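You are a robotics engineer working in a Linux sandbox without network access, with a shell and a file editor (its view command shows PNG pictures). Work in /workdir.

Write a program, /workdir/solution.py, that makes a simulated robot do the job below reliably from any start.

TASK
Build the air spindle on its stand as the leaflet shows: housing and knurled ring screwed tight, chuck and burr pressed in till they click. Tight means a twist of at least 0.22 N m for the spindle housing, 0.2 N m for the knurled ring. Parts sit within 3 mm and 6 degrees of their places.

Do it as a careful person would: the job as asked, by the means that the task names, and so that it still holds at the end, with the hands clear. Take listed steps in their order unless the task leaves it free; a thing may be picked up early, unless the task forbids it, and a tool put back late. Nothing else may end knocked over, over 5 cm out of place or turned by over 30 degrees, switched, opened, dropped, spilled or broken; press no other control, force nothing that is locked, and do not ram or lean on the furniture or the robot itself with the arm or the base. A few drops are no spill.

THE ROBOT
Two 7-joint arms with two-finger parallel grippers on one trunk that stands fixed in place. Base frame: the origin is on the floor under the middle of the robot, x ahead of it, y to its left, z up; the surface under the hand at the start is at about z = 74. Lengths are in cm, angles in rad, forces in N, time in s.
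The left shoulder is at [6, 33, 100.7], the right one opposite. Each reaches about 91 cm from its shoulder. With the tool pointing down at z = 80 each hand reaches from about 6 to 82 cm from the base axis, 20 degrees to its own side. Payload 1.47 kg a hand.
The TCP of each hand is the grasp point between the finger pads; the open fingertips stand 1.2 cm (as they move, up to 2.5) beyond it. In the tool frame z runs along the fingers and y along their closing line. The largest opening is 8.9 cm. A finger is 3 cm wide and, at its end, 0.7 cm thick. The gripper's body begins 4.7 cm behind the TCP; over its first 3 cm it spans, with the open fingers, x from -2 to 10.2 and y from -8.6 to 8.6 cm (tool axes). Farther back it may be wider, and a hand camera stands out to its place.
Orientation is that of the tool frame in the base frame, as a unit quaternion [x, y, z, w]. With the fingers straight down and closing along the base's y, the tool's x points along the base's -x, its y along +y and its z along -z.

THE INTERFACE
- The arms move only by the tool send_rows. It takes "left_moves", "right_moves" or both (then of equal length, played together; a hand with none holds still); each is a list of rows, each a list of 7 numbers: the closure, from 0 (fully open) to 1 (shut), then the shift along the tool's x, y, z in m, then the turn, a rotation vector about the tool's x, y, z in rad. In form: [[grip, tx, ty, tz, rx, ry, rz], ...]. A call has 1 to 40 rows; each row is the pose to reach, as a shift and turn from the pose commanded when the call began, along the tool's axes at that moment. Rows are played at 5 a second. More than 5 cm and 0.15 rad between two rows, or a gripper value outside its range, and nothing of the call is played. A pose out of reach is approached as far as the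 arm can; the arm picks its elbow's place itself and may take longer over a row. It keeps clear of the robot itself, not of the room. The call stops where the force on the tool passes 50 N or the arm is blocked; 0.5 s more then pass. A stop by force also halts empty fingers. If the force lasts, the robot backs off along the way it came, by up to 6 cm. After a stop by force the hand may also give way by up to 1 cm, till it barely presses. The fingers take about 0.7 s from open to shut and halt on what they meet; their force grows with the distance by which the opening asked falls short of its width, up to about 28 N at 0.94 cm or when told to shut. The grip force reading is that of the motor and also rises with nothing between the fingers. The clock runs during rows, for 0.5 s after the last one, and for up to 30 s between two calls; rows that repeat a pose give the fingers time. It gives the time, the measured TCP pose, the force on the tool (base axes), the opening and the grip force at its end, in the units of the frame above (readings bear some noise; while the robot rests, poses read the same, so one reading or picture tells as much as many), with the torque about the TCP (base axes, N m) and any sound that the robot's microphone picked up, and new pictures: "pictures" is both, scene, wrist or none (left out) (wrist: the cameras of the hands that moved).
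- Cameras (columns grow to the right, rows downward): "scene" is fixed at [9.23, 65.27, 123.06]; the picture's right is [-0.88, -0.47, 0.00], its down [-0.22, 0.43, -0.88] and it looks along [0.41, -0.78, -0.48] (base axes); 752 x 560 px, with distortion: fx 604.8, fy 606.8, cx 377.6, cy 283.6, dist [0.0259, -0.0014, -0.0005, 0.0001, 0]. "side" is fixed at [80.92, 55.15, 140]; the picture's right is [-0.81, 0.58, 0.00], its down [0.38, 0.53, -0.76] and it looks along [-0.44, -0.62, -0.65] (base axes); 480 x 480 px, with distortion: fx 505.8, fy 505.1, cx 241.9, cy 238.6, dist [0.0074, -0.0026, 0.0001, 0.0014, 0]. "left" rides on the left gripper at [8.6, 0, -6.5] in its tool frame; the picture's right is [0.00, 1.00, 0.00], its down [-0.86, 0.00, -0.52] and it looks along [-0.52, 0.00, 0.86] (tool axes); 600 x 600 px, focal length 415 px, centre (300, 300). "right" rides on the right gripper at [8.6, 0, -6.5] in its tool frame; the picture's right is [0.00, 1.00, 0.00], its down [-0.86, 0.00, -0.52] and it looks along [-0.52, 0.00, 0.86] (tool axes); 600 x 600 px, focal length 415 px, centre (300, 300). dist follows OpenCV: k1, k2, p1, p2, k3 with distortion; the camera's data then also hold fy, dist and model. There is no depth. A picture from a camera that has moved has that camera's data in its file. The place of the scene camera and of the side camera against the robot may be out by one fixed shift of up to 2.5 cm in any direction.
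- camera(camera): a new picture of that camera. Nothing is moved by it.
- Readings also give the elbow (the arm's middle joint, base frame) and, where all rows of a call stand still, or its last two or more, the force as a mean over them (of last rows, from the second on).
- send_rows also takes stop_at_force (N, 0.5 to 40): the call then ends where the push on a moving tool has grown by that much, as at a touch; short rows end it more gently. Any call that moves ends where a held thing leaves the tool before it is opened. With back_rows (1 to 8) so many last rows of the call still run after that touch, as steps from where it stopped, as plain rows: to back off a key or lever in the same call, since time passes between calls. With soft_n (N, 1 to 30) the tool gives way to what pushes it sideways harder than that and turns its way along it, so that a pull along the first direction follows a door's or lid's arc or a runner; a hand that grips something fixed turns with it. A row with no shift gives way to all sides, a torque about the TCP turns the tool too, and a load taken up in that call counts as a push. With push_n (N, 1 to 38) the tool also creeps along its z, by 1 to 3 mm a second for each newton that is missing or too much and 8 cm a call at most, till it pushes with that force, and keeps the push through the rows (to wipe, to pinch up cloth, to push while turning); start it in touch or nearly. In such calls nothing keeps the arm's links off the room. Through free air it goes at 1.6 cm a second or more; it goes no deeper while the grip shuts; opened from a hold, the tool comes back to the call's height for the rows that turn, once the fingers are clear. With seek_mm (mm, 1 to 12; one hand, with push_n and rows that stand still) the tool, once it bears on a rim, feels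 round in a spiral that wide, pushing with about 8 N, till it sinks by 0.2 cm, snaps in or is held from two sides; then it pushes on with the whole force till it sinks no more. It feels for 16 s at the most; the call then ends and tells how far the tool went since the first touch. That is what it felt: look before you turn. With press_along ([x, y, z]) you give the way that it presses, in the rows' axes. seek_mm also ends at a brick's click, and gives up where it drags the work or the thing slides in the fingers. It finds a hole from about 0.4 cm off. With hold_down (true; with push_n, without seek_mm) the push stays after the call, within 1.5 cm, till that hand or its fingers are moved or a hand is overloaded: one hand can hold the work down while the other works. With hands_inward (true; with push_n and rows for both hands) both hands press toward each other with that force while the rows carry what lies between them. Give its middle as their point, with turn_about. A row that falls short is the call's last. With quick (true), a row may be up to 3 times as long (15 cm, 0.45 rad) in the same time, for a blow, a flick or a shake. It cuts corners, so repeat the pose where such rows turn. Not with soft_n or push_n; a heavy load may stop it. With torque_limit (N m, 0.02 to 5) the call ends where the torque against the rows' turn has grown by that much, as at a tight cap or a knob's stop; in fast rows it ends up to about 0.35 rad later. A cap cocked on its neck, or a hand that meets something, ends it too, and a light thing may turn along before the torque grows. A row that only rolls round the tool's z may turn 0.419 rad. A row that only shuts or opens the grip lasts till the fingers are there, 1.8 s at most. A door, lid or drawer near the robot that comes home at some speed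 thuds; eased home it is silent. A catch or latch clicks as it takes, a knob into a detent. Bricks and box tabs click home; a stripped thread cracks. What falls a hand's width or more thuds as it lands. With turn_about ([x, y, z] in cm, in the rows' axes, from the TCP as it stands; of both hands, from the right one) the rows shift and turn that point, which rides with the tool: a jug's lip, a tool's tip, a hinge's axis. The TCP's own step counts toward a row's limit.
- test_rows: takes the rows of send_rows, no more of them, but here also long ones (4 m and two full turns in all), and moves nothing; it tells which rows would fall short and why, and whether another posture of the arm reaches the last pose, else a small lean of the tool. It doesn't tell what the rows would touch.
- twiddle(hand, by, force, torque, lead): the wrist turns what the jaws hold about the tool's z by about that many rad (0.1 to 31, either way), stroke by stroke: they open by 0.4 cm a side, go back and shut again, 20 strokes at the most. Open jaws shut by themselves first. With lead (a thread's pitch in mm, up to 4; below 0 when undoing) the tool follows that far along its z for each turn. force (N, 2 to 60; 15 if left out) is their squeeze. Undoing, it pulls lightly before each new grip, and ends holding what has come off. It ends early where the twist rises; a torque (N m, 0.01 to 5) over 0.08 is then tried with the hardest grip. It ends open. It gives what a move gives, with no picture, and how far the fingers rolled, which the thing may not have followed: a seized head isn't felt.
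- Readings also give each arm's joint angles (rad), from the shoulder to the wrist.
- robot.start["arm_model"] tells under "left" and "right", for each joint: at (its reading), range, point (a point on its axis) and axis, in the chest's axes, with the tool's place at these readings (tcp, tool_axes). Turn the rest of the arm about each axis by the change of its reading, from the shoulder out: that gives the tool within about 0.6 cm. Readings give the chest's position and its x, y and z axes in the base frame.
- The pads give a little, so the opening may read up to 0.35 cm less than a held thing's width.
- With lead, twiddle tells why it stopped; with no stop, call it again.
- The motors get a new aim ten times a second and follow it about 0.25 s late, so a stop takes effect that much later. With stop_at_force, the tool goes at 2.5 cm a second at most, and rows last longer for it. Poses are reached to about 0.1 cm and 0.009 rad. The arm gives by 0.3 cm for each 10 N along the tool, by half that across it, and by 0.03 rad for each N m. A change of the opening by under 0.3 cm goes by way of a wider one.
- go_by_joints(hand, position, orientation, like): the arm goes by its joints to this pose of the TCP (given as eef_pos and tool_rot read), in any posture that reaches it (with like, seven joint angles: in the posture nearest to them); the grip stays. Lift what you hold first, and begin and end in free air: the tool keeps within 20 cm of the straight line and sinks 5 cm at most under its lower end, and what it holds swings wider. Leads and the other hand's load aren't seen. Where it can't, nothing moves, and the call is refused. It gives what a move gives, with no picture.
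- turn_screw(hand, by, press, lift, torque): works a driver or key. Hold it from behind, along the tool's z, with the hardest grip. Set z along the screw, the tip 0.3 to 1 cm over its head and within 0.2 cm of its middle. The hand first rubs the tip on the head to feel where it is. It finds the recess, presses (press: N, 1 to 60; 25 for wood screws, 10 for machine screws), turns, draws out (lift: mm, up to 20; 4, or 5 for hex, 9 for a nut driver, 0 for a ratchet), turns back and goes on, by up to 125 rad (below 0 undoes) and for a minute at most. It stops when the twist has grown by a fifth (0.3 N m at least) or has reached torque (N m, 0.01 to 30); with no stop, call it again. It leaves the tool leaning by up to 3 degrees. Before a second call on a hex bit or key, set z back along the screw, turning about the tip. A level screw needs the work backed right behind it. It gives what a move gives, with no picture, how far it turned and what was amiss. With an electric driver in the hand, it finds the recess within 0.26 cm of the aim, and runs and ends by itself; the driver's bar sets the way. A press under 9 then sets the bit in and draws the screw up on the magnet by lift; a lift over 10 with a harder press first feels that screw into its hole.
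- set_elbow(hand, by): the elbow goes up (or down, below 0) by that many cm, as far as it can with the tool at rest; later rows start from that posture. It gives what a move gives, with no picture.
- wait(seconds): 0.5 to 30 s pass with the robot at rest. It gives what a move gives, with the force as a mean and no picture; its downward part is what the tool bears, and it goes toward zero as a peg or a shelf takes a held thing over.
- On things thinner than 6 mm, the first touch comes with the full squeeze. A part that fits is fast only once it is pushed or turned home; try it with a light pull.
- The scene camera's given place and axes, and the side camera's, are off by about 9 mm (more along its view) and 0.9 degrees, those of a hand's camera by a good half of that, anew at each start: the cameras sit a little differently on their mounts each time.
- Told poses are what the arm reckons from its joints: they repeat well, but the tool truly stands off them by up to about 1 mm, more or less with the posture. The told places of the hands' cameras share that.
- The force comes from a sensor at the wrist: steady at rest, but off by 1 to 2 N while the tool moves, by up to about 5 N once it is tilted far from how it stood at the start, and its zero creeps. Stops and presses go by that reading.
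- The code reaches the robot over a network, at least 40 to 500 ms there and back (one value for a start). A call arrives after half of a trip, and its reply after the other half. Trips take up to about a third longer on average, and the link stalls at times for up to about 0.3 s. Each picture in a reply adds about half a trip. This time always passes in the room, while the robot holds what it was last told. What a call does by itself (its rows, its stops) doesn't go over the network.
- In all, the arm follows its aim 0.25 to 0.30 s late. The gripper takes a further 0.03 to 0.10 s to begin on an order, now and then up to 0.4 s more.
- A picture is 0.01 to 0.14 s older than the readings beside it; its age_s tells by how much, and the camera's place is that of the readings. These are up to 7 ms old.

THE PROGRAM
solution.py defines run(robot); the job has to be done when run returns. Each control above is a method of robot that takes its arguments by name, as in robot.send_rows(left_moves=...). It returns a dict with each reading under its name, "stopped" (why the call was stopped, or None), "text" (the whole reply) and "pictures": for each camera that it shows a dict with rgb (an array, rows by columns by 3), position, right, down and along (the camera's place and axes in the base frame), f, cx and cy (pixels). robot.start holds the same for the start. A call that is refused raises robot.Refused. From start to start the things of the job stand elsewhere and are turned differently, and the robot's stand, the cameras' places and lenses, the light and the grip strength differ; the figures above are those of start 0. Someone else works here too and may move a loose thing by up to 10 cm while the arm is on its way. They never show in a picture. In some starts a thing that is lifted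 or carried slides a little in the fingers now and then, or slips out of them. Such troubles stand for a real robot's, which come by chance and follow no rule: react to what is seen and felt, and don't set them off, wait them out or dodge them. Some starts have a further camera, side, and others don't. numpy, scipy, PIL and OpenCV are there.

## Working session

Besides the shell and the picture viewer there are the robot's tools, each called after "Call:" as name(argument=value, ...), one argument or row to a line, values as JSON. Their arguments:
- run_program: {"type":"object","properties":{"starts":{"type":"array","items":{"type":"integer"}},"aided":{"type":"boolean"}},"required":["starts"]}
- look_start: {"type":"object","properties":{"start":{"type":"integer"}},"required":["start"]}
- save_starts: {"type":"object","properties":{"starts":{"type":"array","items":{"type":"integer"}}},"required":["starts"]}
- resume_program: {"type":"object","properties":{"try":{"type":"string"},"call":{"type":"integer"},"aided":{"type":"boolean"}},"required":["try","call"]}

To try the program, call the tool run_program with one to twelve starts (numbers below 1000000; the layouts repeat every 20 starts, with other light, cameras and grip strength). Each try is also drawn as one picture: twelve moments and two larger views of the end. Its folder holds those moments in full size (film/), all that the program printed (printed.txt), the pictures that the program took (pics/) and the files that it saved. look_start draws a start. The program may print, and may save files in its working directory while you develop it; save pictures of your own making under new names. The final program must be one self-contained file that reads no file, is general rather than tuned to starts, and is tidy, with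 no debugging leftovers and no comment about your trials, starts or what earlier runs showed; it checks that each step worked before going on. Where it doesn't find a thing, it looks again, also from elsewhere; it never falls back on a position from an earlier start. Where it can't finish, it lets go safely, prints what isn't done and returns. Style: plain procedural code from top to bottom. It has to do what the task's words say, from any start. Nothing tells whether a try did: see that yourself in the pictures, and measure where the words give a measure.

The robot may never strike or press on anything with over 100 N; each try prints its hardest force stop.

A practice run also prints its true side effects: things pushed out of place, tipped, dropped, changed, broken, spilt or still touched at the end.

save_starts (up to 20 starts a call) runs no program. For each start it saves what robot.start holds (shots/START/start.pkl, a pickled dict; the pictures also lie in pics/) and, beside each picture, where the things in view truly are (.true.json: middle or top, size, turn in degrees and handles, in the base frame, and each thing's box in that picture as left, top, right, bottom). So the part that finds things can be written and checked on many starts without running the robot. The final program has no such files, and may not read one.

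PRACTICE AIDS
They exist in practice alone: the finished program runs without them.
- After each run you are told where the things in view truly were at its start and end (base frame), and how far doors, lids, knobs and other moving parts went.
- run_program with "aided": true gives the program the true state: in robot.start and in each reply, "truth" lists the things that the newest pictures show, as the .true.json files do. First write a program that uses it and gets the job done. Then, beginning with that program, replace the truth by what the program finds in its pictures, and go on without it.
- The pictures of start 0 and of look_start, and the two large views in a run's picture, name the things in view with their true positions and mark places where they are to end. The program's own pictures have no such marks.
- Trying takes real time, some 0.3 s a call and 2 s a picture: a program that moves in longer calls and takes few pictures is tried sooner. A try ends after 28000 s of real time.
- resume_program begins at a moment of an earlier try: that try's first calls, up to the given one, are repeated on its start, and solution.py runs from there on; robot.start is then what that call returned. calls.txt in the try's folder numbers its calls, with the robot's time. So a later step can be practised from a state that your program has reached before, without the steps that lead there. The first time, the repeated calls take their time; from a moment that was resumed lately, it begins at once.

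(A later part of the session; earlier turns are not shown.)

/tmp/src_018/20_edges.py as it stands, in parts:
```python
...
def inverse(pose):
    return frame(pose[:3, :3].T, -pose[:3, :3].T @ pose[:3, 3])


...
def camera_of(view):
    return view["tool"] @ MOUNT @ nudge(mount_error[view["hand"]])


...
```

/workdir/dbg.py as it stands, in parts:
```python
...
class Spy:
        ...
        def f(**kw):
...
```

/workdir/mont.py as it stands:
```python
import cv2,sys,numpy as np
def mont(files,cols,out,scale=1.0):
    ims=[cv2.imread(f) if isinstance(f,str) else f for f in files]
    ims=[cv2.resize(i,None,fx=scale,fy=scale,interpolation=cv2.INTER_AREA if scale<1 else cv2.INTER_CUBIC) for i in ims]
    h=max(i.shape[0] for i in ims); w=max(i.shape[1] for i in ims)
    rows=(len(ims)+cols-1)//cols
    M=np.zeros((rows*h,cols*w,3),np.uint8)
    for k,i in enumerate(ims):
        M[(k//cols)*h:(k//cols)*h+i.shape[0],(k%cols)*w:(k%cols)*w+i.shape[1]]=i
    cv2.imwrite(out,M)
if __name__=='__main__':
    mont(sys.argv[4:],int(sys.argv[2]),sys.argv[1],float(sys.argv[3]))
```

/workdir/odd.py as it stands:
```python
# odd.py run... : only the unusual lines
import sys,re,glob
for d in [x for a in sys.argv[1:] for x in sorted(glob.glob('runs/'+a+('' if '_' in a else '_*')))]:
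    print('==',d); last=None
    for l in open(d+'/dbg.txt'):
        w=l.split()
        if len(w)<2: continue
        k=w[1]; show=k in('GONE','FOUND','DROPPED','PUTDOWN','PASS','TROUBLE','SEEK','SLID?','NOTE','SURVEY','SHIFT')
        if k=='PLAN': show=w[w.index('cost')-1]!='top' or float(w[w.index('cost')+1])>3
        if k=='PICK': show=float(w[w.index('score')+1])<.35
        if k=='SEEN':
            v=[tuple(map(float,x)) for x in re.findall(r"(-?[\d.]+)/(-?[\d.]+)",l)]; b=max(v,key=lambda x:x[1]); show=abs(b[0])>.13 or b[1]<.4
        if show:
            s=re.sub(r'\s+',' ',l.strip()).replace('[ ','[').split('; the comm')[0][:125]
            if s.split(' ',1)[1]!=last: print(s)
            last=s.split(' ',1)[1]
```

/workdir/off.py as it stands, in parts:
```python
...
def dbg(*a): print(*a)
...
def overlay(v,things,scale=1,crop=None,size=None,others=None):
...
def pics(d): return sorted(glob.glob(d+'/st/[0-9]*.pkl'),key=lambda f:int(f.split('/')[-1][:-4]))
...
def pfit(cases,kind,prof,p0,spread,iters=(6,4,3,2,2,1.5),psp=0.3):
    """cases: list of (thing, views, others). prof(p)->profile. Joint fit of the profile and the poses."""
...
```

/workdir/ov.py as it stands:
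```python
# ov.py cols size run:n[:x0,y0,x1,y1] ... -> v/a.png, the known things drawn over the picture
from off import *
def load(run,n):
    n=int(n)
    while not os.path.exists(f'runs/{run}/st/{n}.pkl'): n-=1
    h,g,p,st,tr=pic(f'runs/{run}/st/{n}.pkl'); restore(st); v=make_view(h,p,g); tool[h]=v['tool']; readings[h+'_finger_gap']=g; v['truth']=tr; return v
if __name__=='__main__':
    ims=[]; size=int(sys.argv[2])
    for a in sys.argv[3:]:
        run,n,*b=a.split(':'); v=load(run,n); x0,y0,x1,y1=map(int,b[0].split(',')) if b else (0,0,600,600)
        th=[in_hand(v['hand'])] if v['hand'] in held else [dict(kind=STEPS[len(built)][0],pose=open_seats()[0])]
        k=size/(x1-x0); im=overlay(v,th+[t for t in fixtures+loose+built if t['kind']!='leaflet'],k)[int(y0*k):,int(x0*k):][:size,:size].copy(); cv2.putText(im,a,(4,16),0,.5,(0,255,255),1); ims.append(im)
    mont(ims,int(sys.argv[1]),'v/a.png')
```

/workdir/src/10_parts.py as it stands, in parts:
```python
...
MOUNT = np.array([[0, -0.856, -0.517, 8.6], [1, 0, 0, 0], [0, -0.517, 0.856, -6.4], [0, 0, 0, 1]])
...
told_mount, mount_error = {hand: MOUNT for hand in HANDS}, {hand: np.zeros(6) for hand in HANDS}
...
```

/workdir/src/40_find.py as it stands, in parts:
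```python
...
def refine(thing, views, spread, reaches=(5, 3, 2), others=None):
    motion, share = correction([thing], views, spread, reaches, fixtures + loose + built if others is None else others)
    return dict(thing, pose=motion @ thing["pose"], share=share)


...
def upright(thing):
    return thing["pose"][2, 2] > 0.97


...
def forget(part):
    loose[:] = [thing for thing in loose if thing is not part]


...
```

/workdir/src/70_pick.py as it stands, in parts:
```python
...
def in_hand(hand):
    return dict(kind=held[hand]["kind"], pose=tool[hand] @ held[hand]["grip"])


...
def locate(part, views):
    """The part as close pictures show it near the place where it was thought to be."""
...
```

```bash
cd /workdir; python3 odd.py 020 | grep -v -e SURVEY -e "PLAN" | cut -c1-110
```

```text
== runs/020_start115
139.7 PUTDOWN piston [53.5 -9. 74.94] up 1.00
182.1 SEEK piston -0.07 [-0.07 -0.03]
203.6 PUTDOWN piston [53.56 -9. 74.94] up 1.00
251.3 SEEK piston -0.07 [-0.12 -0.09]
266.6 PUTDOWN bronze plate [53.51 -9. 75.34] up 1.00
550.5 PUTDOWN bearing [53.56 -3. 74.41] up 1.00
604.6 PUTDOWN housing [53.57 -3. 78.89] up 1.00
613.6 SLID? housing [0.16 -0.01 -0.13] [0. 0.2] 0.30>0.65
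639.9 GONE bearing from the work [np.float64(0.2857142857142857)]
639.9 PUTDOWN housing [53.51 -6. 78.89] up 1.00
660.8 TROUBLE the housing does not go in
806.1 PUTDOWN nose [53.51 -3. 77.29] up 1.00
877.0 SEEK bellows 0.05 [-0.06 0.04]
997.4 SEEN ring ['0.00/0.50', '0.36/0.55']
1016.8 SLID? chuck [-0.3 -0. 0.31] [-0. 6.5] 0.60>0.75
1025.8 SEEK chuck 0.01 [-0.05 0.03]
1061.8 SEEK burr -0.84 [-0.07 0.09]
== runs/020_start40
104.2 SEEK piston -0.02 [-0.04 0.14]
132.2 SEEK piston -0.08 [0. 0.08]
160.2 SEEK piston -0.09 [-0.07 0.06]
247.5 PASS rotor [0.07 -0.08 -0. ] [0.25 -0.12 -0. ] 0.69
375.6 SEEK vane -0.02 [0.11 -0.07]
509.3 SLID? housing [0.13 -0.02 -0.08] [-0. 0.5] 0.38>0.59
== runs/020_start42
107.9 SEEK piston -0.06 [0.12 0.02]
150.5 SEEK piston -0.09 [0.07 0.04]
183.0 SEEK piston -0.05 [-0.03 0.06]
305.7 PASS rotor [0.07 -0.06 -0.02] [-0.21 0.24 0. ] 0.70
560.6 TROUBLE stopped in row 11 (left hand): the held thing left the tool
561.9 DROPPED housing [62.73 22.27 86.92]
573.9 FOUND housing [67.57 25.74 78.9 ] up 1.00 score 0.63 views 2
794.8 TROUBLE stopped in row 18 (right hand): the held thing left the tool
796.2 DROPPED ring [47.06 2.69 94.36]
809.6 FOUND ring [42.47 0.82 74.67] up 1.00 score 0.70 views 2
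1008.6 SEEK burr -0.71 [0.16 0.06]
== runs/020_start44
90.0 SEEK piston -0.07 [-0.04 0.09]
111.4 TROUBLE stopped in row 27 (left hand): the held thing left the tool
112.6 DROPPED piston [44.26 -7.38 85.06]
126.5 SEEN piston ['-0.00/0.12', '0.46/0.10']
126.5 SEEN piston ['-0.00/0.11', '0.50/0.08']
126.5 SEEN piston ['0.00/0.11', '0.48/0.09']
126.5 FOUND piston [41.38 -0.37 75.65] up -0.00 score 0.93 views 2
179.3 SEEK piston -0.00 [-0.07 0.16]
198.5 PUTDOWN piston [33.54 -9. 74.45] up -0.00
203.2 SLID? piston [-0.14 0. -0. ] [0. 0.] 0.69>0.69
242.8 PASS piston [0.11 0.12 0.01] [0.01 -0.07 -0. ] 0.73
272.2 SEEK piston 0.00 [-0.12 0.04]
312.4 SEEK bronze plate -0.02 [-0.18 -0.03]
332.5 TROUBLE stopped in row 22 (left hand): the held thing left the tool
333.8 DROPPED bearing [46.2 -2.7 85.69]
345.9 SEEN bearing ['-0.00/0.15', '0.51/0.13']
345.9 FOUND bearing [46.84 4.02 74.41] up 1.00 score 0.84 views 2
540.0 SEEK vane -0.01 [-0.21 0.15]
597.6 PICK housing left seen [28.41 9.78 74. ] [-0.01 -0.04 0. ] up 1.00 score 0.27 share 0.49
754.9 SEEK nose -0.06 [-0.04 -0. ]
971.3 SEEK burr -0.74 [-0.13 0.02]
== runs/020_start48
121.5 SEEK piston -0.10 [-0.13 0.09]
173.4 PUTDOWN piston [43.52 -12. 74.94] up 1.00
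283.5 GONE liner [38.49 15.15 76.29]
287.7 FOUND liner [36.71 9.03 76.29] up 1.00 score 0.66 views 2
367.7 SEEN vane ['-0.00/0.34', '0.50/0.27']
817.6 SEEK burr -0.73 [0.05 -0.07]
== runs/020_start50
121.3 SEEK piston -0.10 [0.01 -0. ]
144.5 SEEK piston -0.07 [0. 0.06]
180.8 SEEK piston -0.13 [0.07 0.06]
436.4 PUTDOWN bearing [42.46 -12. 74.41] up 1.00
666.8 SEEK bellows 0.02 [0.11 -0.14]
714.4 SEEK ring -0.13 [0.04 0. ]
850.7 SEEK burr -0.76 [-0.01 0.13]
== runs/020_start56
102.7 SEEK piston -0.08 [-0.05 0.04]
126.2 SEEK piston -0.03 [-0.06 0.05]
169.8 PUTDOWN piston [48.53 -6. 74.94] up 1.00
242.5 SEEK bronze plate 0.03 [-0.17 0.05]
693.4 PUTDOWN ring [48.46 -6. 74.67] up 1.00
870.3 SEEK burr -0.77 [-0.11 0.06]
== runs/020_start57
110.1 SEEK piston -0.05 [-0. 0.13]
167.1 SEEK piston -0.04 [-0.01 0.13]
232.4 TROUBLE stopped in row 8 (right hand): the held thing left the tool
233.6 DROPPED rotor [44.85 -6.65 89.02]
240.6 SEEN rotor ['0.00/0.18', '2.12/0.19']
240.6 FOUND rotor [50.09 -13.6 75.69] up 0.00 score 0.61 views 2
268.9 PASS rotor [0.2 0.19 0.01] [-0.35 -0.08 -0. ] 0.66
285.3 SLID? rotor [0.04 0.01 -0.01] [0. -3.4] 0.44>0.56
347.9 SLID? vane [0. 0. 0.] [-0. -0.] 0.74>0.74
532.0 SEEK housing -0.13 [-0.11 -0.09]
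== runs/020_start59
119.8 SEEK piston -0.09 [-0.04 -0.13]
168.0 PUTDOWN piston [57.56 -3. 74.45] up -0.00
211.7 PASS piston [0.08 0.09 0.01] [-0.04 -0.1 0. ] 0.70
235.4 SEEK piston 0.12 [-0.02 -0.03]
549.0 GONE bearing from the work [np.float64(0.2358490566037736)]
549.0 PUTDOWN housing [33.65 -6. 78.89] up 1.00
570.1 TROUBLE the housing does not go in
== runs/020_start65
188.7 SEEK piston -0.14 [-0.11 -0.07]
232.4 SEEK bronze plate -0.03 [-0.12 0.03]
289.0 TROUBLE stopped in row 11 (right hand): the held thing left the tool
290.4 DROPPED rotor [51.14 -4.71 89.1 ]
299.6 SEEN rotor ['-0.00/0.26', '0.46/0.21']
299.6 FOUND rotor [60.43 -1.03 75.7 ] up -0.00 score 0.77 views 2
325.1 TROUBLE stopped in row 10 (right hand): the held thing left the tool
326.4 DROPPED rotor [57.57 -0.68 79.96]
341.5 FOUND rotor [58.23 1.19 75.69] up 0.00 score 0.70 views 2
387.9 PASS rotor [0.1 0.09 -0.02] [-0.2 0.2 0. ] 0.79
799.1 TROUBLE stopped in row 16 (right hand): the held thing left the tool
800.5 DROPPED nose [52.68 -5.07 96.2 ]
808.9 FOUND nose [58.4 -14.46 75.43] up -0.12 score 0.71 views 2
827.8 PUTDOWN nose [57.54 -9. 75.43] up -0.12
846.2 GONE nose [57.54 -9. 75.43]
854.4 FOUND nose [57.04 -8.19 75.43] up -0.12 score 0.80 views 2
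891.0 PASS nose [0.11 0.03 -0.01] [0.14 -0.4 -0. ] 0.90
940.5 SEEK nose -0.06 [0.04 0.11]
979.5 SEEK bellows 0.01 [0.11 -0.01]
1111.8 SLID? chuck [-0.22 0. 0.16] [-0. 7.] 0.65>0.79
1144.4 SLID? burr [0. 0. 0.] [1.3 1.4] 0.83>0.83
1155.6 SEEK burr -0.73 [0.01 0.02]
== runs/020_start69
157.8 SEEK piston -0.02 [0. -0.05]
300.4 SEEN vane ['-0.00/0.32', '0.54/0.32']
635.8 SEEK bellows 0.04 [0.09 -0.06]
646.0 PICK ring right seen [32.9 -22.12 73.98] [0.05 -0.11 0. ] up 1.00 score 0.32 share 0.51
797.2 SEEK burr -0.84 [0.04 -0.1 ]
== runs/020_start74
167.2 SEEK piston -0.02 [-0.08 0.04]
622.7 SEEK nose 0.03 [-0.01 -0.05]
786.1 PUTDOWN chuck [33.48 -6. 75.51] up 1.00
793.6 SLID? chuck [-0.6 -0. -0.91] [0. 12.6] 0.47>0.68
860.7 SEEK burr -0.74 [0.03 -0.01]
```

View /workdir/runs/020_start115/film.png

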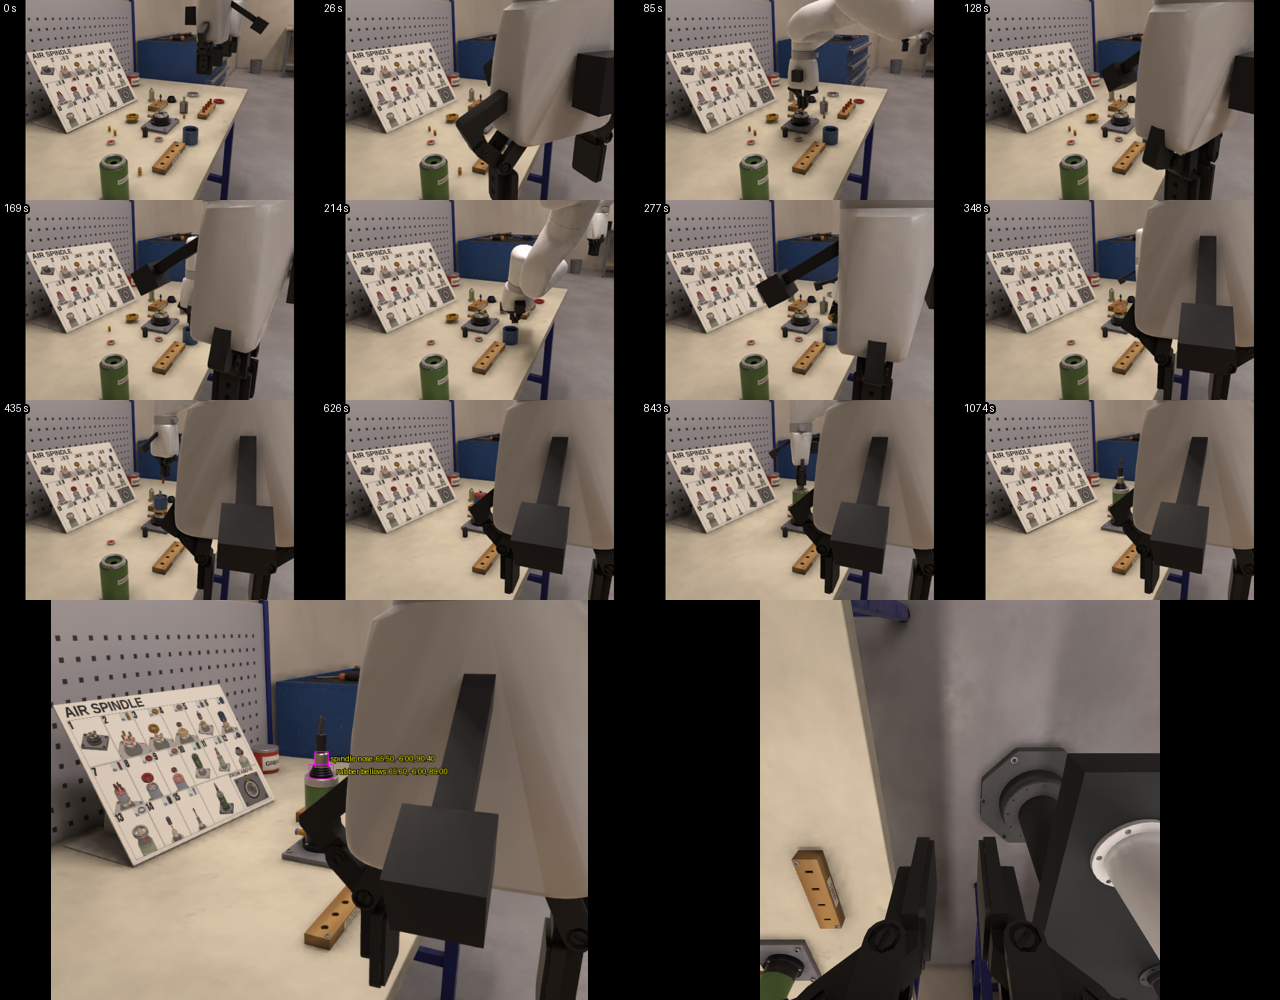

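```bash
cd /workdir; cat > pn.sh <<'EOF'
#!/bin/sh
# pn.sh run pattern [k] : run:number of the last picture before the k-th line that matches
echo $1:$(awk -v p="$2" -v k=${3:-1} '$3=="pic"{n=substr($2,2)} index($0,p){if(++c==k){print n; exit}}' runs/$1/dbg.txt)
EOF
chmod +x pn.sh; rm -f v/a.png; python3 ov.py 3 400 $(./pn.sh 020_start59 "GONE bearing"):180,100,420,340 $(./pn.sh 020_start115 "GONE bearing"):180,100,420,340 $(./pn.sh 020_start44 "PICK housing") $(./pn.sh 020_start74 "SLID? chuck"):200,220,400,420 $(./pn.sh 020_start65 "SLID? chuck"):200,220,400,420 $(./pn.sh 020_start115 "SLID? chuck"):200,220,400,420; grep -h twiddle runs/0{19,20}*/dbg.txt | sed 's/.*} \[[^,]*,[^,]*, \([0-9.]*\)\].*rolled: \([-0-9.]*\).*/\1 \2/' | sort -n | tr '\n' ';'
```

```text
85.76 7.54;85.82 5.393;85.83 6.318;85.83 7.61;85.85 3.857;85.87 7.208;85.88 18.5;85.89 7.645;85.9 6.737;85.91 20.944;85.91 3.752;85.92 21.118;85.92 5.428;85.93 17.104;85.93 17.279;85.94 4.485;85.95 4.328;85.96 18.326;85.96 18.675;85.97 20.595;85.98 6.754;85.98 7.191;85.99 20.42;86.0 19.199;86.0 4.049;86.0 7.208;86.01 20.769;86.01 4.067;86.01 4.59;86.01 7.191;86.02 20.595;86.03 4.067;86.04 17.453;86.05 20.769;86.06 17.453;86.06 17.628;86.06 20.42;86.07 17.977;86.07 19.722;86.07 4.974;86.07 7.191;86.08 17.628;86.12 17.104;86.15 17.628;89.37 18.396;89.45 18.431;89.47 18.57;89.51 18.623;89.54 18.623;89.54 18.71;89.54 18.884;89.55 18.85;89.57 0.0;89.57 18.64;89.58 1.466;89.58 1.868;89.6 18.326;89.61 16.93;89.61 18.57;89.62 18.361;89.62 18.466;89.62 18.5;89.63 18.431;89.65 18.623;89.67 16.232;89.67 18.675;89.68 2.339;89.7 0.017;89.71 16.057;89.72 0.017;89.74 2.304;89.86 18.85;89.94 9.547;89.96 9.146;
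```

View /workdir/v/a.png

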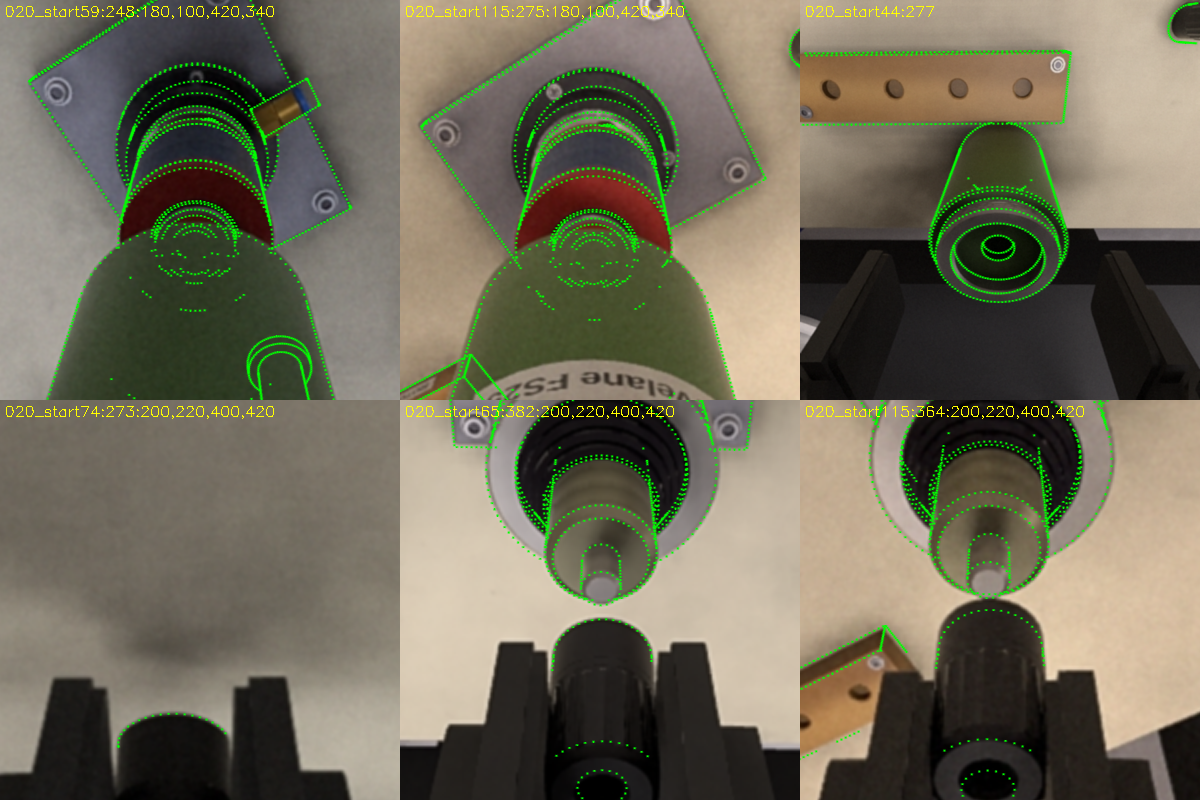

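```bash
cd /workdir; cat > t44.py <<'EOF'
from ov import *
import subprocess
def pn(run,p,k=1): return subprocess.check_output(['./pn.sh',run,p,str(k)]).decode().strip().split(':')
def bright(im,g=.55): return (255*(im/255.)**g).astype(np.uint8)
if __name__=='__main__':
  ims=[]
  for run,p,k,kind in (('019_start45','PICK chuck',2,'chuck'),('019_start52','PICK chuck',5,'chuck'),('019_start51','PICK chuck',1,'chuck'),('020_start65','SLID? chuck',1,None),('019_start51','PICK ring',1,'ring'),('020_start69','PICK ring',1,'ring')):
    v=load(*pn(run,p,k))
    if kind: t=next(t for t in loose if t['kind']==kind); forget(t); t=locate(t,[v])
    else: t=in_hand(v['hand'])
    w=dict(v,image=255*(v['image']/255)**.55)
    ims+=[overlay(w,[t],crop=10,size=300,others=[]),overlay(dict(w,free=v['free']*0),[t],crop=10,size=300)]
  mont(ims,4,'v/a.png')
EOF
rm -f v/a.png; python3 t44.py; sed -n 50,70p off.py; cat t35.py | head -40
```

```text
            W=tr/(1+((O-(J@ch)[:,None])/w)**2)**2; c=W.argmax(1); ww=W[r,c]/(2*w)**2; H=J.T@(ww[:,None]*J)+np.diag(sp**-2); ch=np.linalg.solve(H,J.T@(ww*O[r,c]))
        p+=ch[:n]
        for ci,t in enumerate(things):
            pv=frame(pos=middle_of(t)); t['pose']=pv@nudge(ch[n+6*ci:n+6*ci+6])@inverse(pv)@t['pose']
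    SHAPES[kind]['profile']=prof(p); uncache()
    print(kind,p.round(3).tolist(),'sd',np.sqrt(np.diag(np.linalg.inv(H)))[:n].round(3).tolist())
    return things
def st(f):
    restore(pickle.load(open(f,'rb')))
    for h,s in HANDS.items(): tool[h]=frame(pointing(90*s),(32,52*s,98)); readings[h+'_joint angles']=[0]*7; readings[h+'_finger_gap']=5
from ov import *
ims=[]
for run,n in (('016_start32',247),('016_start32',296),('016_start32',252)):
    v=load(run,n); seats=open_seats()
    t=max([dict(kind='vane',pose=s) for s in seats],key=lambda t:presence(t,v,fixtures+built)); print(presence(t,v,fixtures+built),v['bench'])
    ims.append(overlay(v,[t],crop=40,size=400,others=built))
    w=dict(v,image=v['image'].copy()); w['image'][coloured(v,'fibre')>0]=(255,0,255); ims.append(overlay(w,[t],crop=40,size=400,others=built))
for n in (236,238):
    v=load('016_start30',n); t=lost[0]; ims.append(overlay(v,[t]+[x for x in loose+fixtures if x['kind']!='leaflet'],crop=50,size=400)); print([ (x['name'],x['centre']) for x in (v['truth']['things'] if isinstance(v['truth'],dict) else v['truth']) if 'vane' in x['name'] or 'bearing' in x['name']], clashes(t))
mont(ims,4,'v/a.png')
```

View /workdir/v/a.png

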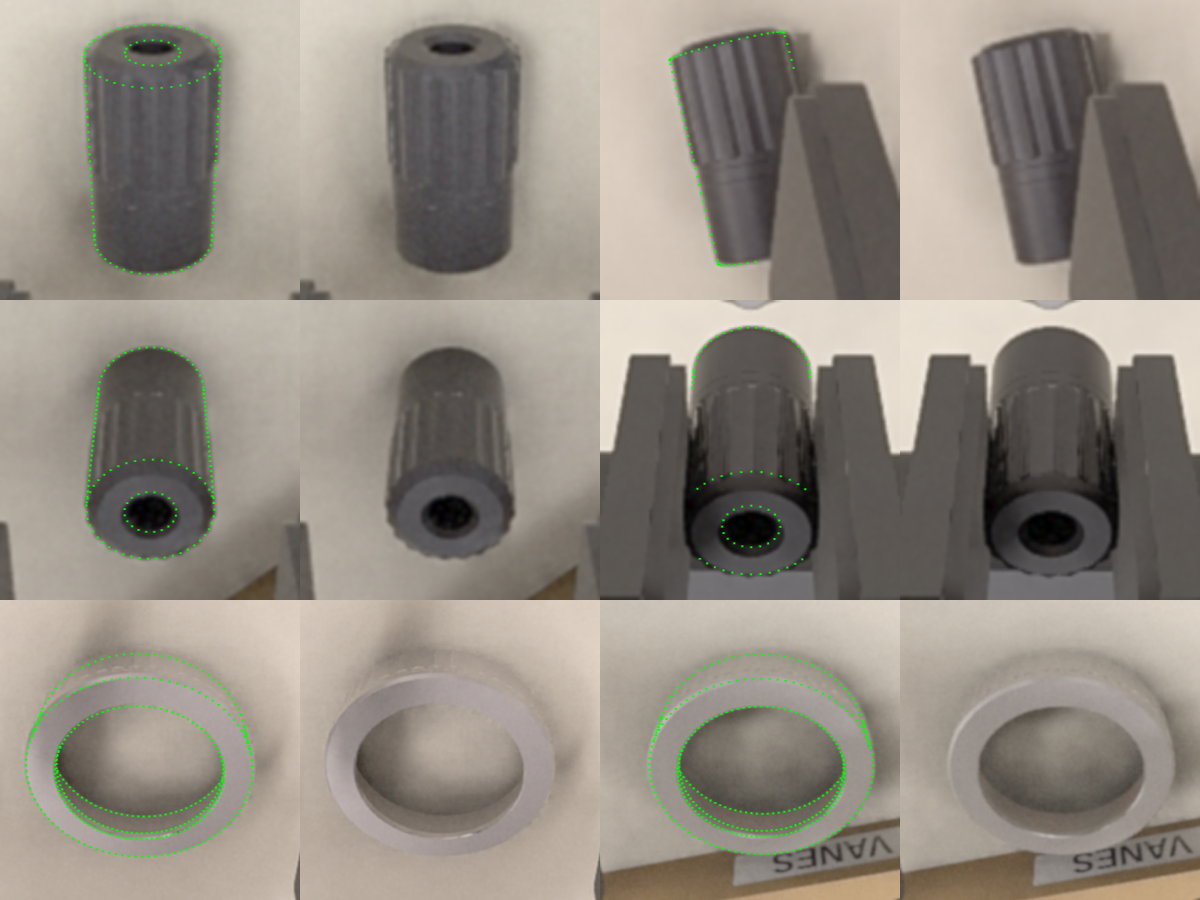

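```bash
cd /workdir; grep -A14 "def rims_of" src/30_shapes.py; cat > t45.py <<'EOF'
from t44 import *
cases=[]; hands=[]
runs=sorted(x[5:] for x in glob.glob('runs/020*')+glob.glob('runs/019*'))
def bake(v):
    # fold the mount error into the view, so that views of several runs can be used together
    cam=camera_of(v); w=dict(v); w['tool']=cam@inverse(MOUNT); w['hand']='none'; return w
mount_error['none']=np.zeros(6)
for run,k in [(r,1) for r in runs]+[('019_start45',2),('019_start52',5),('019_start52',6)]:
    r,n=pn(run,'PICK chuck',k)
    if not n: continue
    v=load(r,n); t=next(t for t in loose if t['kind']=='chuck'); forget(t); t=locate(t,[v]); cases.append((t,[bake(v)],[]))
    if k==1 and upright(t):
        nxt=min(int(f.split('/')[-1][:-4]) for f in pics('runs/'+run) if int(f.split('/')[-1][:-4])>int(n)); v=load(r,nxt)
        t2=refine(t,[v],(.1,.1,0,0,0,0),others=[]); cases.append((t2,[bake(v)],[]))
mount_error['none']=np.zeros(6)
print(len(cases),np.mean([refine(t,vs,(.1,.1,0,0,0,0),others=[])['share'] for t,vs,_ in cases]))
prof=lambda p:[(0.45,0.02),(p[0],0.03),(p[1],p[2]),(p[3],p[4]),(p[5],p[4]),(p[5],1.5),(0.45,1.5)]
T=pfit(cases,'chuck',prof,[.86,.92,2.88,.72,3.03,.35],(.1,.1,.002,0,0,0),psp=.05,iters=(3,3,2,2,2,1.5))
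S=[refine(t,c[1],(.1,.1,0,0,0,0),others=[])['share'] for t,c in zip(T,cases)]; print(np.mean(S))
mont([overlay(dict(c[1][0],image=255*(c[1][0]['image']/255)**.55),[t],crop=10,size=300,others=[]) for t,c in list(zip(T,cases))[-9:-1]],4,'v/a.png')
EOF
rm -f v/a.png; python3 t45.py
```

```text
def rims_of(kind, step):
    """The edges of a thing that are the same from all sides."""
    shape = SHAPES[kind]
    if "size" in shape:
        corners = box_corners(*bounds(kind))
        rounded = corners - (kind == "vane") * np.sign(corners - corners.mean(0)) * ROUNDING
        rims = [line(*(rounded if a ^ b == 2 else corners)[[a, b]], step / 3 if kind == "vane" and a ^ b == 2 else step)
                for a in range(8) for b in range(a) if a ^ b in (1, 2, 4)]
    else:
        rims = [circle(radius, z, step=step) for radius, z in shape["profile"] if radius > 0]
    if kind == "base":
        rims += [circle(0.473, 4.9, x, y, step) for x, y in PISTON_BORES]
    if kind == "slots":
        slot = np.array([(1.67, 0.2, 4.67), (0.67, 0.2, 4.67), (0.67, -0.2, 4.67), (1.67, -0.2, 4.67)])
        rims += [line(*slot[k:k + 2] @ turn("z", yaw), 0.04) for k in range(3) for yaw in range(0, 360, 90)]
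46 0.6603688133265743
chuck [0.861, 0.911, 3.035, 0.736, 3.191, 0.398] sd [0.002, 0.002, 0.004, 0.002, 0.004, 0.002]
0.7780079786574289
```

View /workdir/v/a.png

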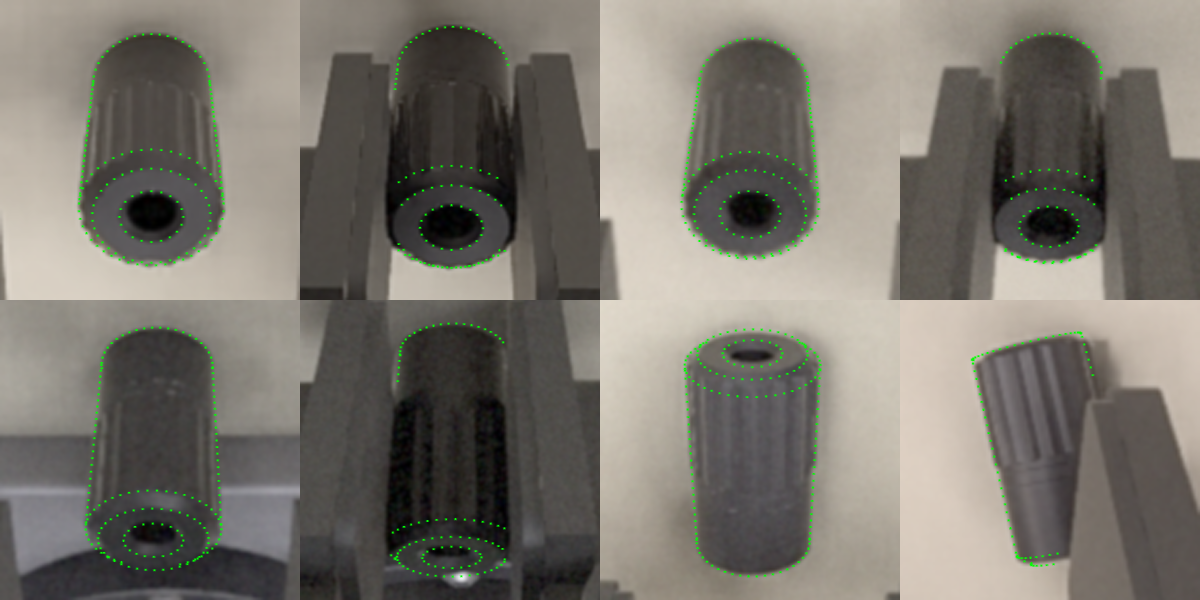

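```bash
cd /workdir && ls && cat build.sh && wc -l src/* && cat src/00_head.py src/10_parts.py
```

```text
base0.py
build.sh
dbg.py
dev.py
ed.py
env.sh
lf.sh
lg.sh
lst.py
m1.py
m2.py
mont.py
odd.py
off.py
ov.py
pics
pn.sh
pv.py
runs
shots
solution.py
src
start0
t1.py
t10.py
t11.py
t12.py
t13.py
t14.py
t15.py
t16.py
t17.py
t18.py
t19.py
t2.py
t20.py
t21.py
t22.py
t23.py
t24.py
t25.py
t26.py
t27.py
t28.py
t29.py
t3.py
t30.py
t31.py
t32.py
t33.py
t34.py
t35.py
t36.py
t37.py
t38.py
t39.py
t4.py
t40.py
t41.py
t42.py
t43.py
t44.py
t45.py
t5.py
t6.py
t7.py
t8.py
t9.py
v
x_burr.py
x_stress.py
#!/bin/sh
# build.sh [extra.py]  -> debug build;  build.sh final -> clean build
cd /workdir
if [ "$1" = final ]; then cat src/*.py | grep -v 'dbg(' > solution.py; else cat src/*.py dbg.py $1 > solution.py; fi
python3 -c "import solution"
    16 src/00_head.py
   127 src/10_parts.py
   161 src/20_edges.py
   156 src/30_shapes.py
   393 src/40_find.py
   294 src/50_move.py
    92 src/60_survey.py
   461 src/70_pick.py
   266 src/80_build.py
    75 src/90_run.py
  2041 total
"""Build the air spindle on its stand as the leaflet shows. Lengths are in cm, forces in N.

The hand cameras are calibrated on their own fingers. Parts and fixtures are found by fitting their outlines
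to the pictures. Each part is then picked, measured in the hand, set in by feel and checked in its place.
"""
import functools
import itertools
import re

import cv2
import numpy as np
from numpy.linalg import norm
from scipy.spatial.transform import Rotation

cv2.setNumThreads(1)

# ---------------------------------------------------------------- the robot

HANDS = {"left": 1, "right": -1}
OPEN_GAP = 8.88
MOUNT = np.array([[0, -0.856, -0.517, 8.6], [1, 0, 0, 0], [0, -0.517, 0.856, -6.4], [0, 0, 0, 1]])
DOWN = np.diag([-1.0, 1.0, -1.0])
WRIST_LENGTH, WRIST_OFFSET, WRIST_RADIUS, ARM_REACH = 24.7, 7.6, 6.0, 64.3
ELBOW_UP = [-0.63, -0.5, 0.0, 2.5, 0.0, 1.15]
BENCH_Z = 74.0
TALLEST, PASSING_ROOM = 10.5, 1.3

# ---------------------------------------------------------------- the parts
# profile: the section of a round part as (radius, height), from the foot round the outside to the bore.

ROTOR = [(0, 0), (0.38, 0), (0.495, 0.12), (0.495, 0.8), (1.69, 0.8), (1.69, 4.67), (0.495, 4.67), (0.495, 7.2),
         (0.36, 7.33), (0, 7.33)]
SHAPES = {
    "piston": dict(
        colour="brass", filled=0.45,
        profile=[(0, 0.03), (0.445, 0.03), (0.445, 0.9), (0.445, 1.08), (0.445, 1.94), (0, 1.94)]),
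    "bronze plate": dict(
        colour="brass", profile=[(0, 0.03), (1.05, 0.03), (1.05, 1.63), (2.47, 1.63), (2.47, 2.41), (2.03, 2.42),
                                 (2.03, 2.73), (1.43, 2.73), (1.34, 2.62), (1.34, 1.92), (0, 1.92)]),
    "bearing": dict(
        colour="red", filled=0.2, profile=[(0.57, 0.03), (0.75, 0.01), (1.09, 0.01), (1.27, 0.05), (1.27, 0.79),
                                           (1.09, 0.83), (0.75, 0.83), (0.57, 0.81)]),
    "rotor": dict(colour="steel", profile=ROTOR),
    "slots": dict(colour="steel", profile=ROTOR),
    "liner": dict(
        colour="blue", profile=[(1.87, 0.27), (2.15, 0.27), (2.15, 0.01), (2.48, 0.04), (2.48, 4.56), (2.15, 4.6),
                                (2.15, 4.34), (1.87, 4.34)]),
    "vane": dict(colour="fibre", size=(0.98, 0.3, 3.76)),
    "red plate": dict(
        colour="red", profile=[(0.58, 0), (2.05, 0), (2.05, 0.32), (2.48, 0.32), (2.48, 1.06), (1.43, 1.08),
                               (1.33, 0.99), (1.33, 0.6), (0.58, 0.6)]),
    "housing": dict(
        colour="green", profile=[(2.6, 0), (2.96, 0.04), (2.96, 8.9), (2.86, 9.0), (2.52, 9.0), (2.52, 9.74),
                                 (1.9, 9.78), (1.9, 8.98), (0.7, 8.98), (0.7, 8.5), (2.6, 8.5)]),
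    "nose": dict(
        colour="olive", profile=[(0, 0.03), (1.74, 0.03), (1.74, 0.8), (1.2, 0.8), (1.2, 5.3), (1.02, 5.54),
                                 (0.4, 5.54), (0.4, 6.63), (0, 6.63)]),
    "bellows": dict(
        colour="black", profile=[(1.9, 0), (2.46, 0), (2.46, 0.16), (2.2, 0.16), (1.36, 2.38), (1.28, 2.38)]),
    "ring": dict(
        colour="steel", profile=[(2.6, 0.02), (2.92, 0.05), (2.92, 1.34), (2.18, 1.38), (2.18, 1.15), (2.6, 1.15)]),
    "chuck": dict(
        colour="black", profile=[(0.45, 0.02), (0.87, 0.03), (0.89, 3.03), (0.36, 3.06), (0.36, 1.5), (0.45, 1.5)]),
    "burr": dict(
        colour="black", filled=0.3,
        profile=[(0, 0.02), (0.28, 0.02), (0.29, 3.39), (0.56, 3.39), (0.29, 4.5), (0, 5.04)]),
    "base": dict(
        colour="black", profile=[(0, 1.2), (3.66, 1.2), (3.66, 1.58), (3.0, 1.6), (3.0, 4.0), (2.49, 4.0),
                                 (2.49, 4.94), (1.1, 4.9), (1.1, 2.9), (0, 2.9)]),
    "fitting": dict(colour="brass", profile=[(0, 0), (0.65, 0), (0.6, 2.6), (0, 2.6)]),
    "stand": dict(colour="steel", size=(9.91, 12.33, 1.2)),
    "long rack": dict(colour="wood", size=(3.6, 15.6, 2.0)),
    "short rack": dict(colour="wood", size=(4.85, 10.4, 2.2)),
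    "leaflet": dict(colour="steel", size=(0.3, 42.0, 30.0)),
}
# How a standing part is taken: its width there, the height of the fingertips on it, and how far it sits off the
# fingers' middle toward the camera. A vane sits at their edge, so that they pass the rotor's shaft.
GRIPS = {
    "piston": (0.9, 1.15, 0), "bronze plate": (5.0, 1.2, 0), "bearing": (2.6, 0.3, 0), "rotor": (3.4, 3.0, 0),
    "liner": (5.0, 2.8, 0), "vane": (0.3, 2.5, 1.05), "red plate": (5.0, 0.4, 0), "housing": (6.0, 5.6, 0),
    "nose": (2.4, 2.8, 0), "bellows": (4.2, 0.35, 0), "ring": (5.9, 0.3, 0), "chuck": (1.8, 1.5, 0),
    "burr": (1.1, 2.65, 0),
}
# How a fallen part is taken to be passed to the other hand: its width there, and how far from its foot the
# fingers may reach.
FOOT_GRIPS = {
    "piston": (0.9, 0.9), "bronze plate": (5.0, 2.45), "bearing": (2.6, 0.6), "rotor": (3.4, 2.7), "liner": (5.0, 2.5),
    "vane": (1.0, 2.2), "red plate": (5.0, 0.9), "housing": (6.0, 4.8), "nose": (3.5, 2.4), "bellows": (4.9, 1.0),
    "ring": (5.9, 1.1), "chuck": (1.8, 1.2), "burr": (0.6, 2.2),
}
# The height on a part at which it is pinched when it is only to be taken to a better place.
PINCH_HEIGHTS = {
    "piston": 1.0, "bronze plate": 2.0, "bearing": 0.45, "rotor": 3.4, "liner": 2.5, "vane": 2.0, "red plate": 0.7,
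    "housing": 5.0, "nose": 3.7, "bellows": 0.6, "ring": 0.7, "chuck": 1.6, "burr": 1.6,
}
# The leaflet's steps: the part, the height of its foot above the bench when it is home, that at which it comes
# to rest before it is made fast, and that of a face which stops the fingertips, so that it slides home by itself.
STEPS = [("piston", 4.0, 4.0, 5.0)] * 4 + [
    ("bronze plate", 4.38, 4.38, 0), ("bearing", 6.3, 6.3, 7.08), ("rotor", 6.35, 6.35, 0), ("liner", 6.78, 6.78, 0),
] + [("vane", 7.22, 7.22, 11.4)] * 4 + [
    ("red plate", 11.08, 11.08, 0), ("bearing", 11.68, 11.68, 12.18), ("housing", 4.03, 4.7, 0),
    ("nose", 13.04, 13.04, 0), ("bellows", 13.8, 13.8, 0), ("ring", 13.15, 13.49, 0), ("chuck", 18.62, 18.62, 0),
    ("burr", 19.91, 20.8, 0)]
SCREWED, CLICKED = ("housing", "ring"), ("chuck", "burr")
# Parts that shift easily in the fingers are set in gently: forces of the first touch and the search, its width in mm.
FEELING = {"vane": (4, 6, 2), "burr": (4, 1.6, 3)}
THREAD_PITCH_MM, TIGHT = 1.5, 0.3
COUNTS = {"housing": 1, "liner": 1, "red plate": 1, "bronze plate": 1, "bellows": 1, "bearing": 2, "ring": 1,
          "rotor": 1, "nose": 1, "chuck": 1, "piston": 4, "vane": 4, "burr": 1}
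REVERSIBLE = ("piston", "bearing", "liner", "vane")
FLAT_ENDED = REVERSIBLE + ("red plate", "ring", "chuck")
WOBBLY, SLENDER = ("rotor", "vane", "nose", "burr"), ("nose", "chuck", "burr")
PISTON_BORES = [(1.28, 1.28), (1.28, -1.28), (-1.28, 1.28), (-1.28, -1.28)]
VANE_CIRCLE, ROUNDING, BURR_RIM = 1.28, np.array([0.05, 0, 0.05]), 3.39
RACK_SLOTS = {"vane": ("long rack", (-5.4, -1.8, 1.8, 5.4), 0.78), "burr": ("short rack", (-2.5, 2.5), 0.75)}

# Ranges of log(red / green), log(green / blue) and log(brightness), each less that of the bench.
COLOURS = {
    "bench": ((-0.05, 0.05), (-0.06, 0.06), (-0.8, 0.6)),
    "brass": ((0.06, 0.45), (0.38, 3), (-1.6, 2)),
    "red": ((0.33, 3), (-0.25, 0.16), (-1.4, 2)),
    "blue": ((-3, -0.06), (-3, -0.12), (-2.2, 2)),
    "green": ((-3, -0.12), (0.0, 3), (-2.2, 2)),
    "fibre": ((0.33, 1.0), (0.14, 0.9), (-1.5, 2)),
    "olive": ((-0.07, 0.07), (0.05, 0.35), (-1.2, 2)),
    "steel": ((-0.1, 0.08), (-0.35, -0.04), (-1.4, 2)),
    "black": ((-0.2, 0.22), (-0.5, 0.22), (-5, -0.85)),
    "wood": ((0.11, 0.33), (0.08, 0.5), (-1.5, 2)),
}
GLARING_BRASS = ((-0.16, 0.2), (0.14, 3), (0.06, 2))

CERTAIN, CLEAR, SURE, LIKELY = 0.75, 0.5, 0.4, 0.2
RAY_STEPS = np.geomspace(0.05, 12, 36).astype(np.float32)[:, None]

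# ---------------------------------------------------------------- what is known so far

readings, tool, closure, held = {}, {}, {hand: 0.0 for hand in HANDS}, {}
told_mount, mount_error = {hand: MOUNT for hand in HANDS}, {hand: np.zeros(6) for hand in HANDS}
bench_tint, hand_lean = {}, {}
fixtures, loose, lost, built = [], [], [], []
mistaken, barred, sounds = [], [], []
```

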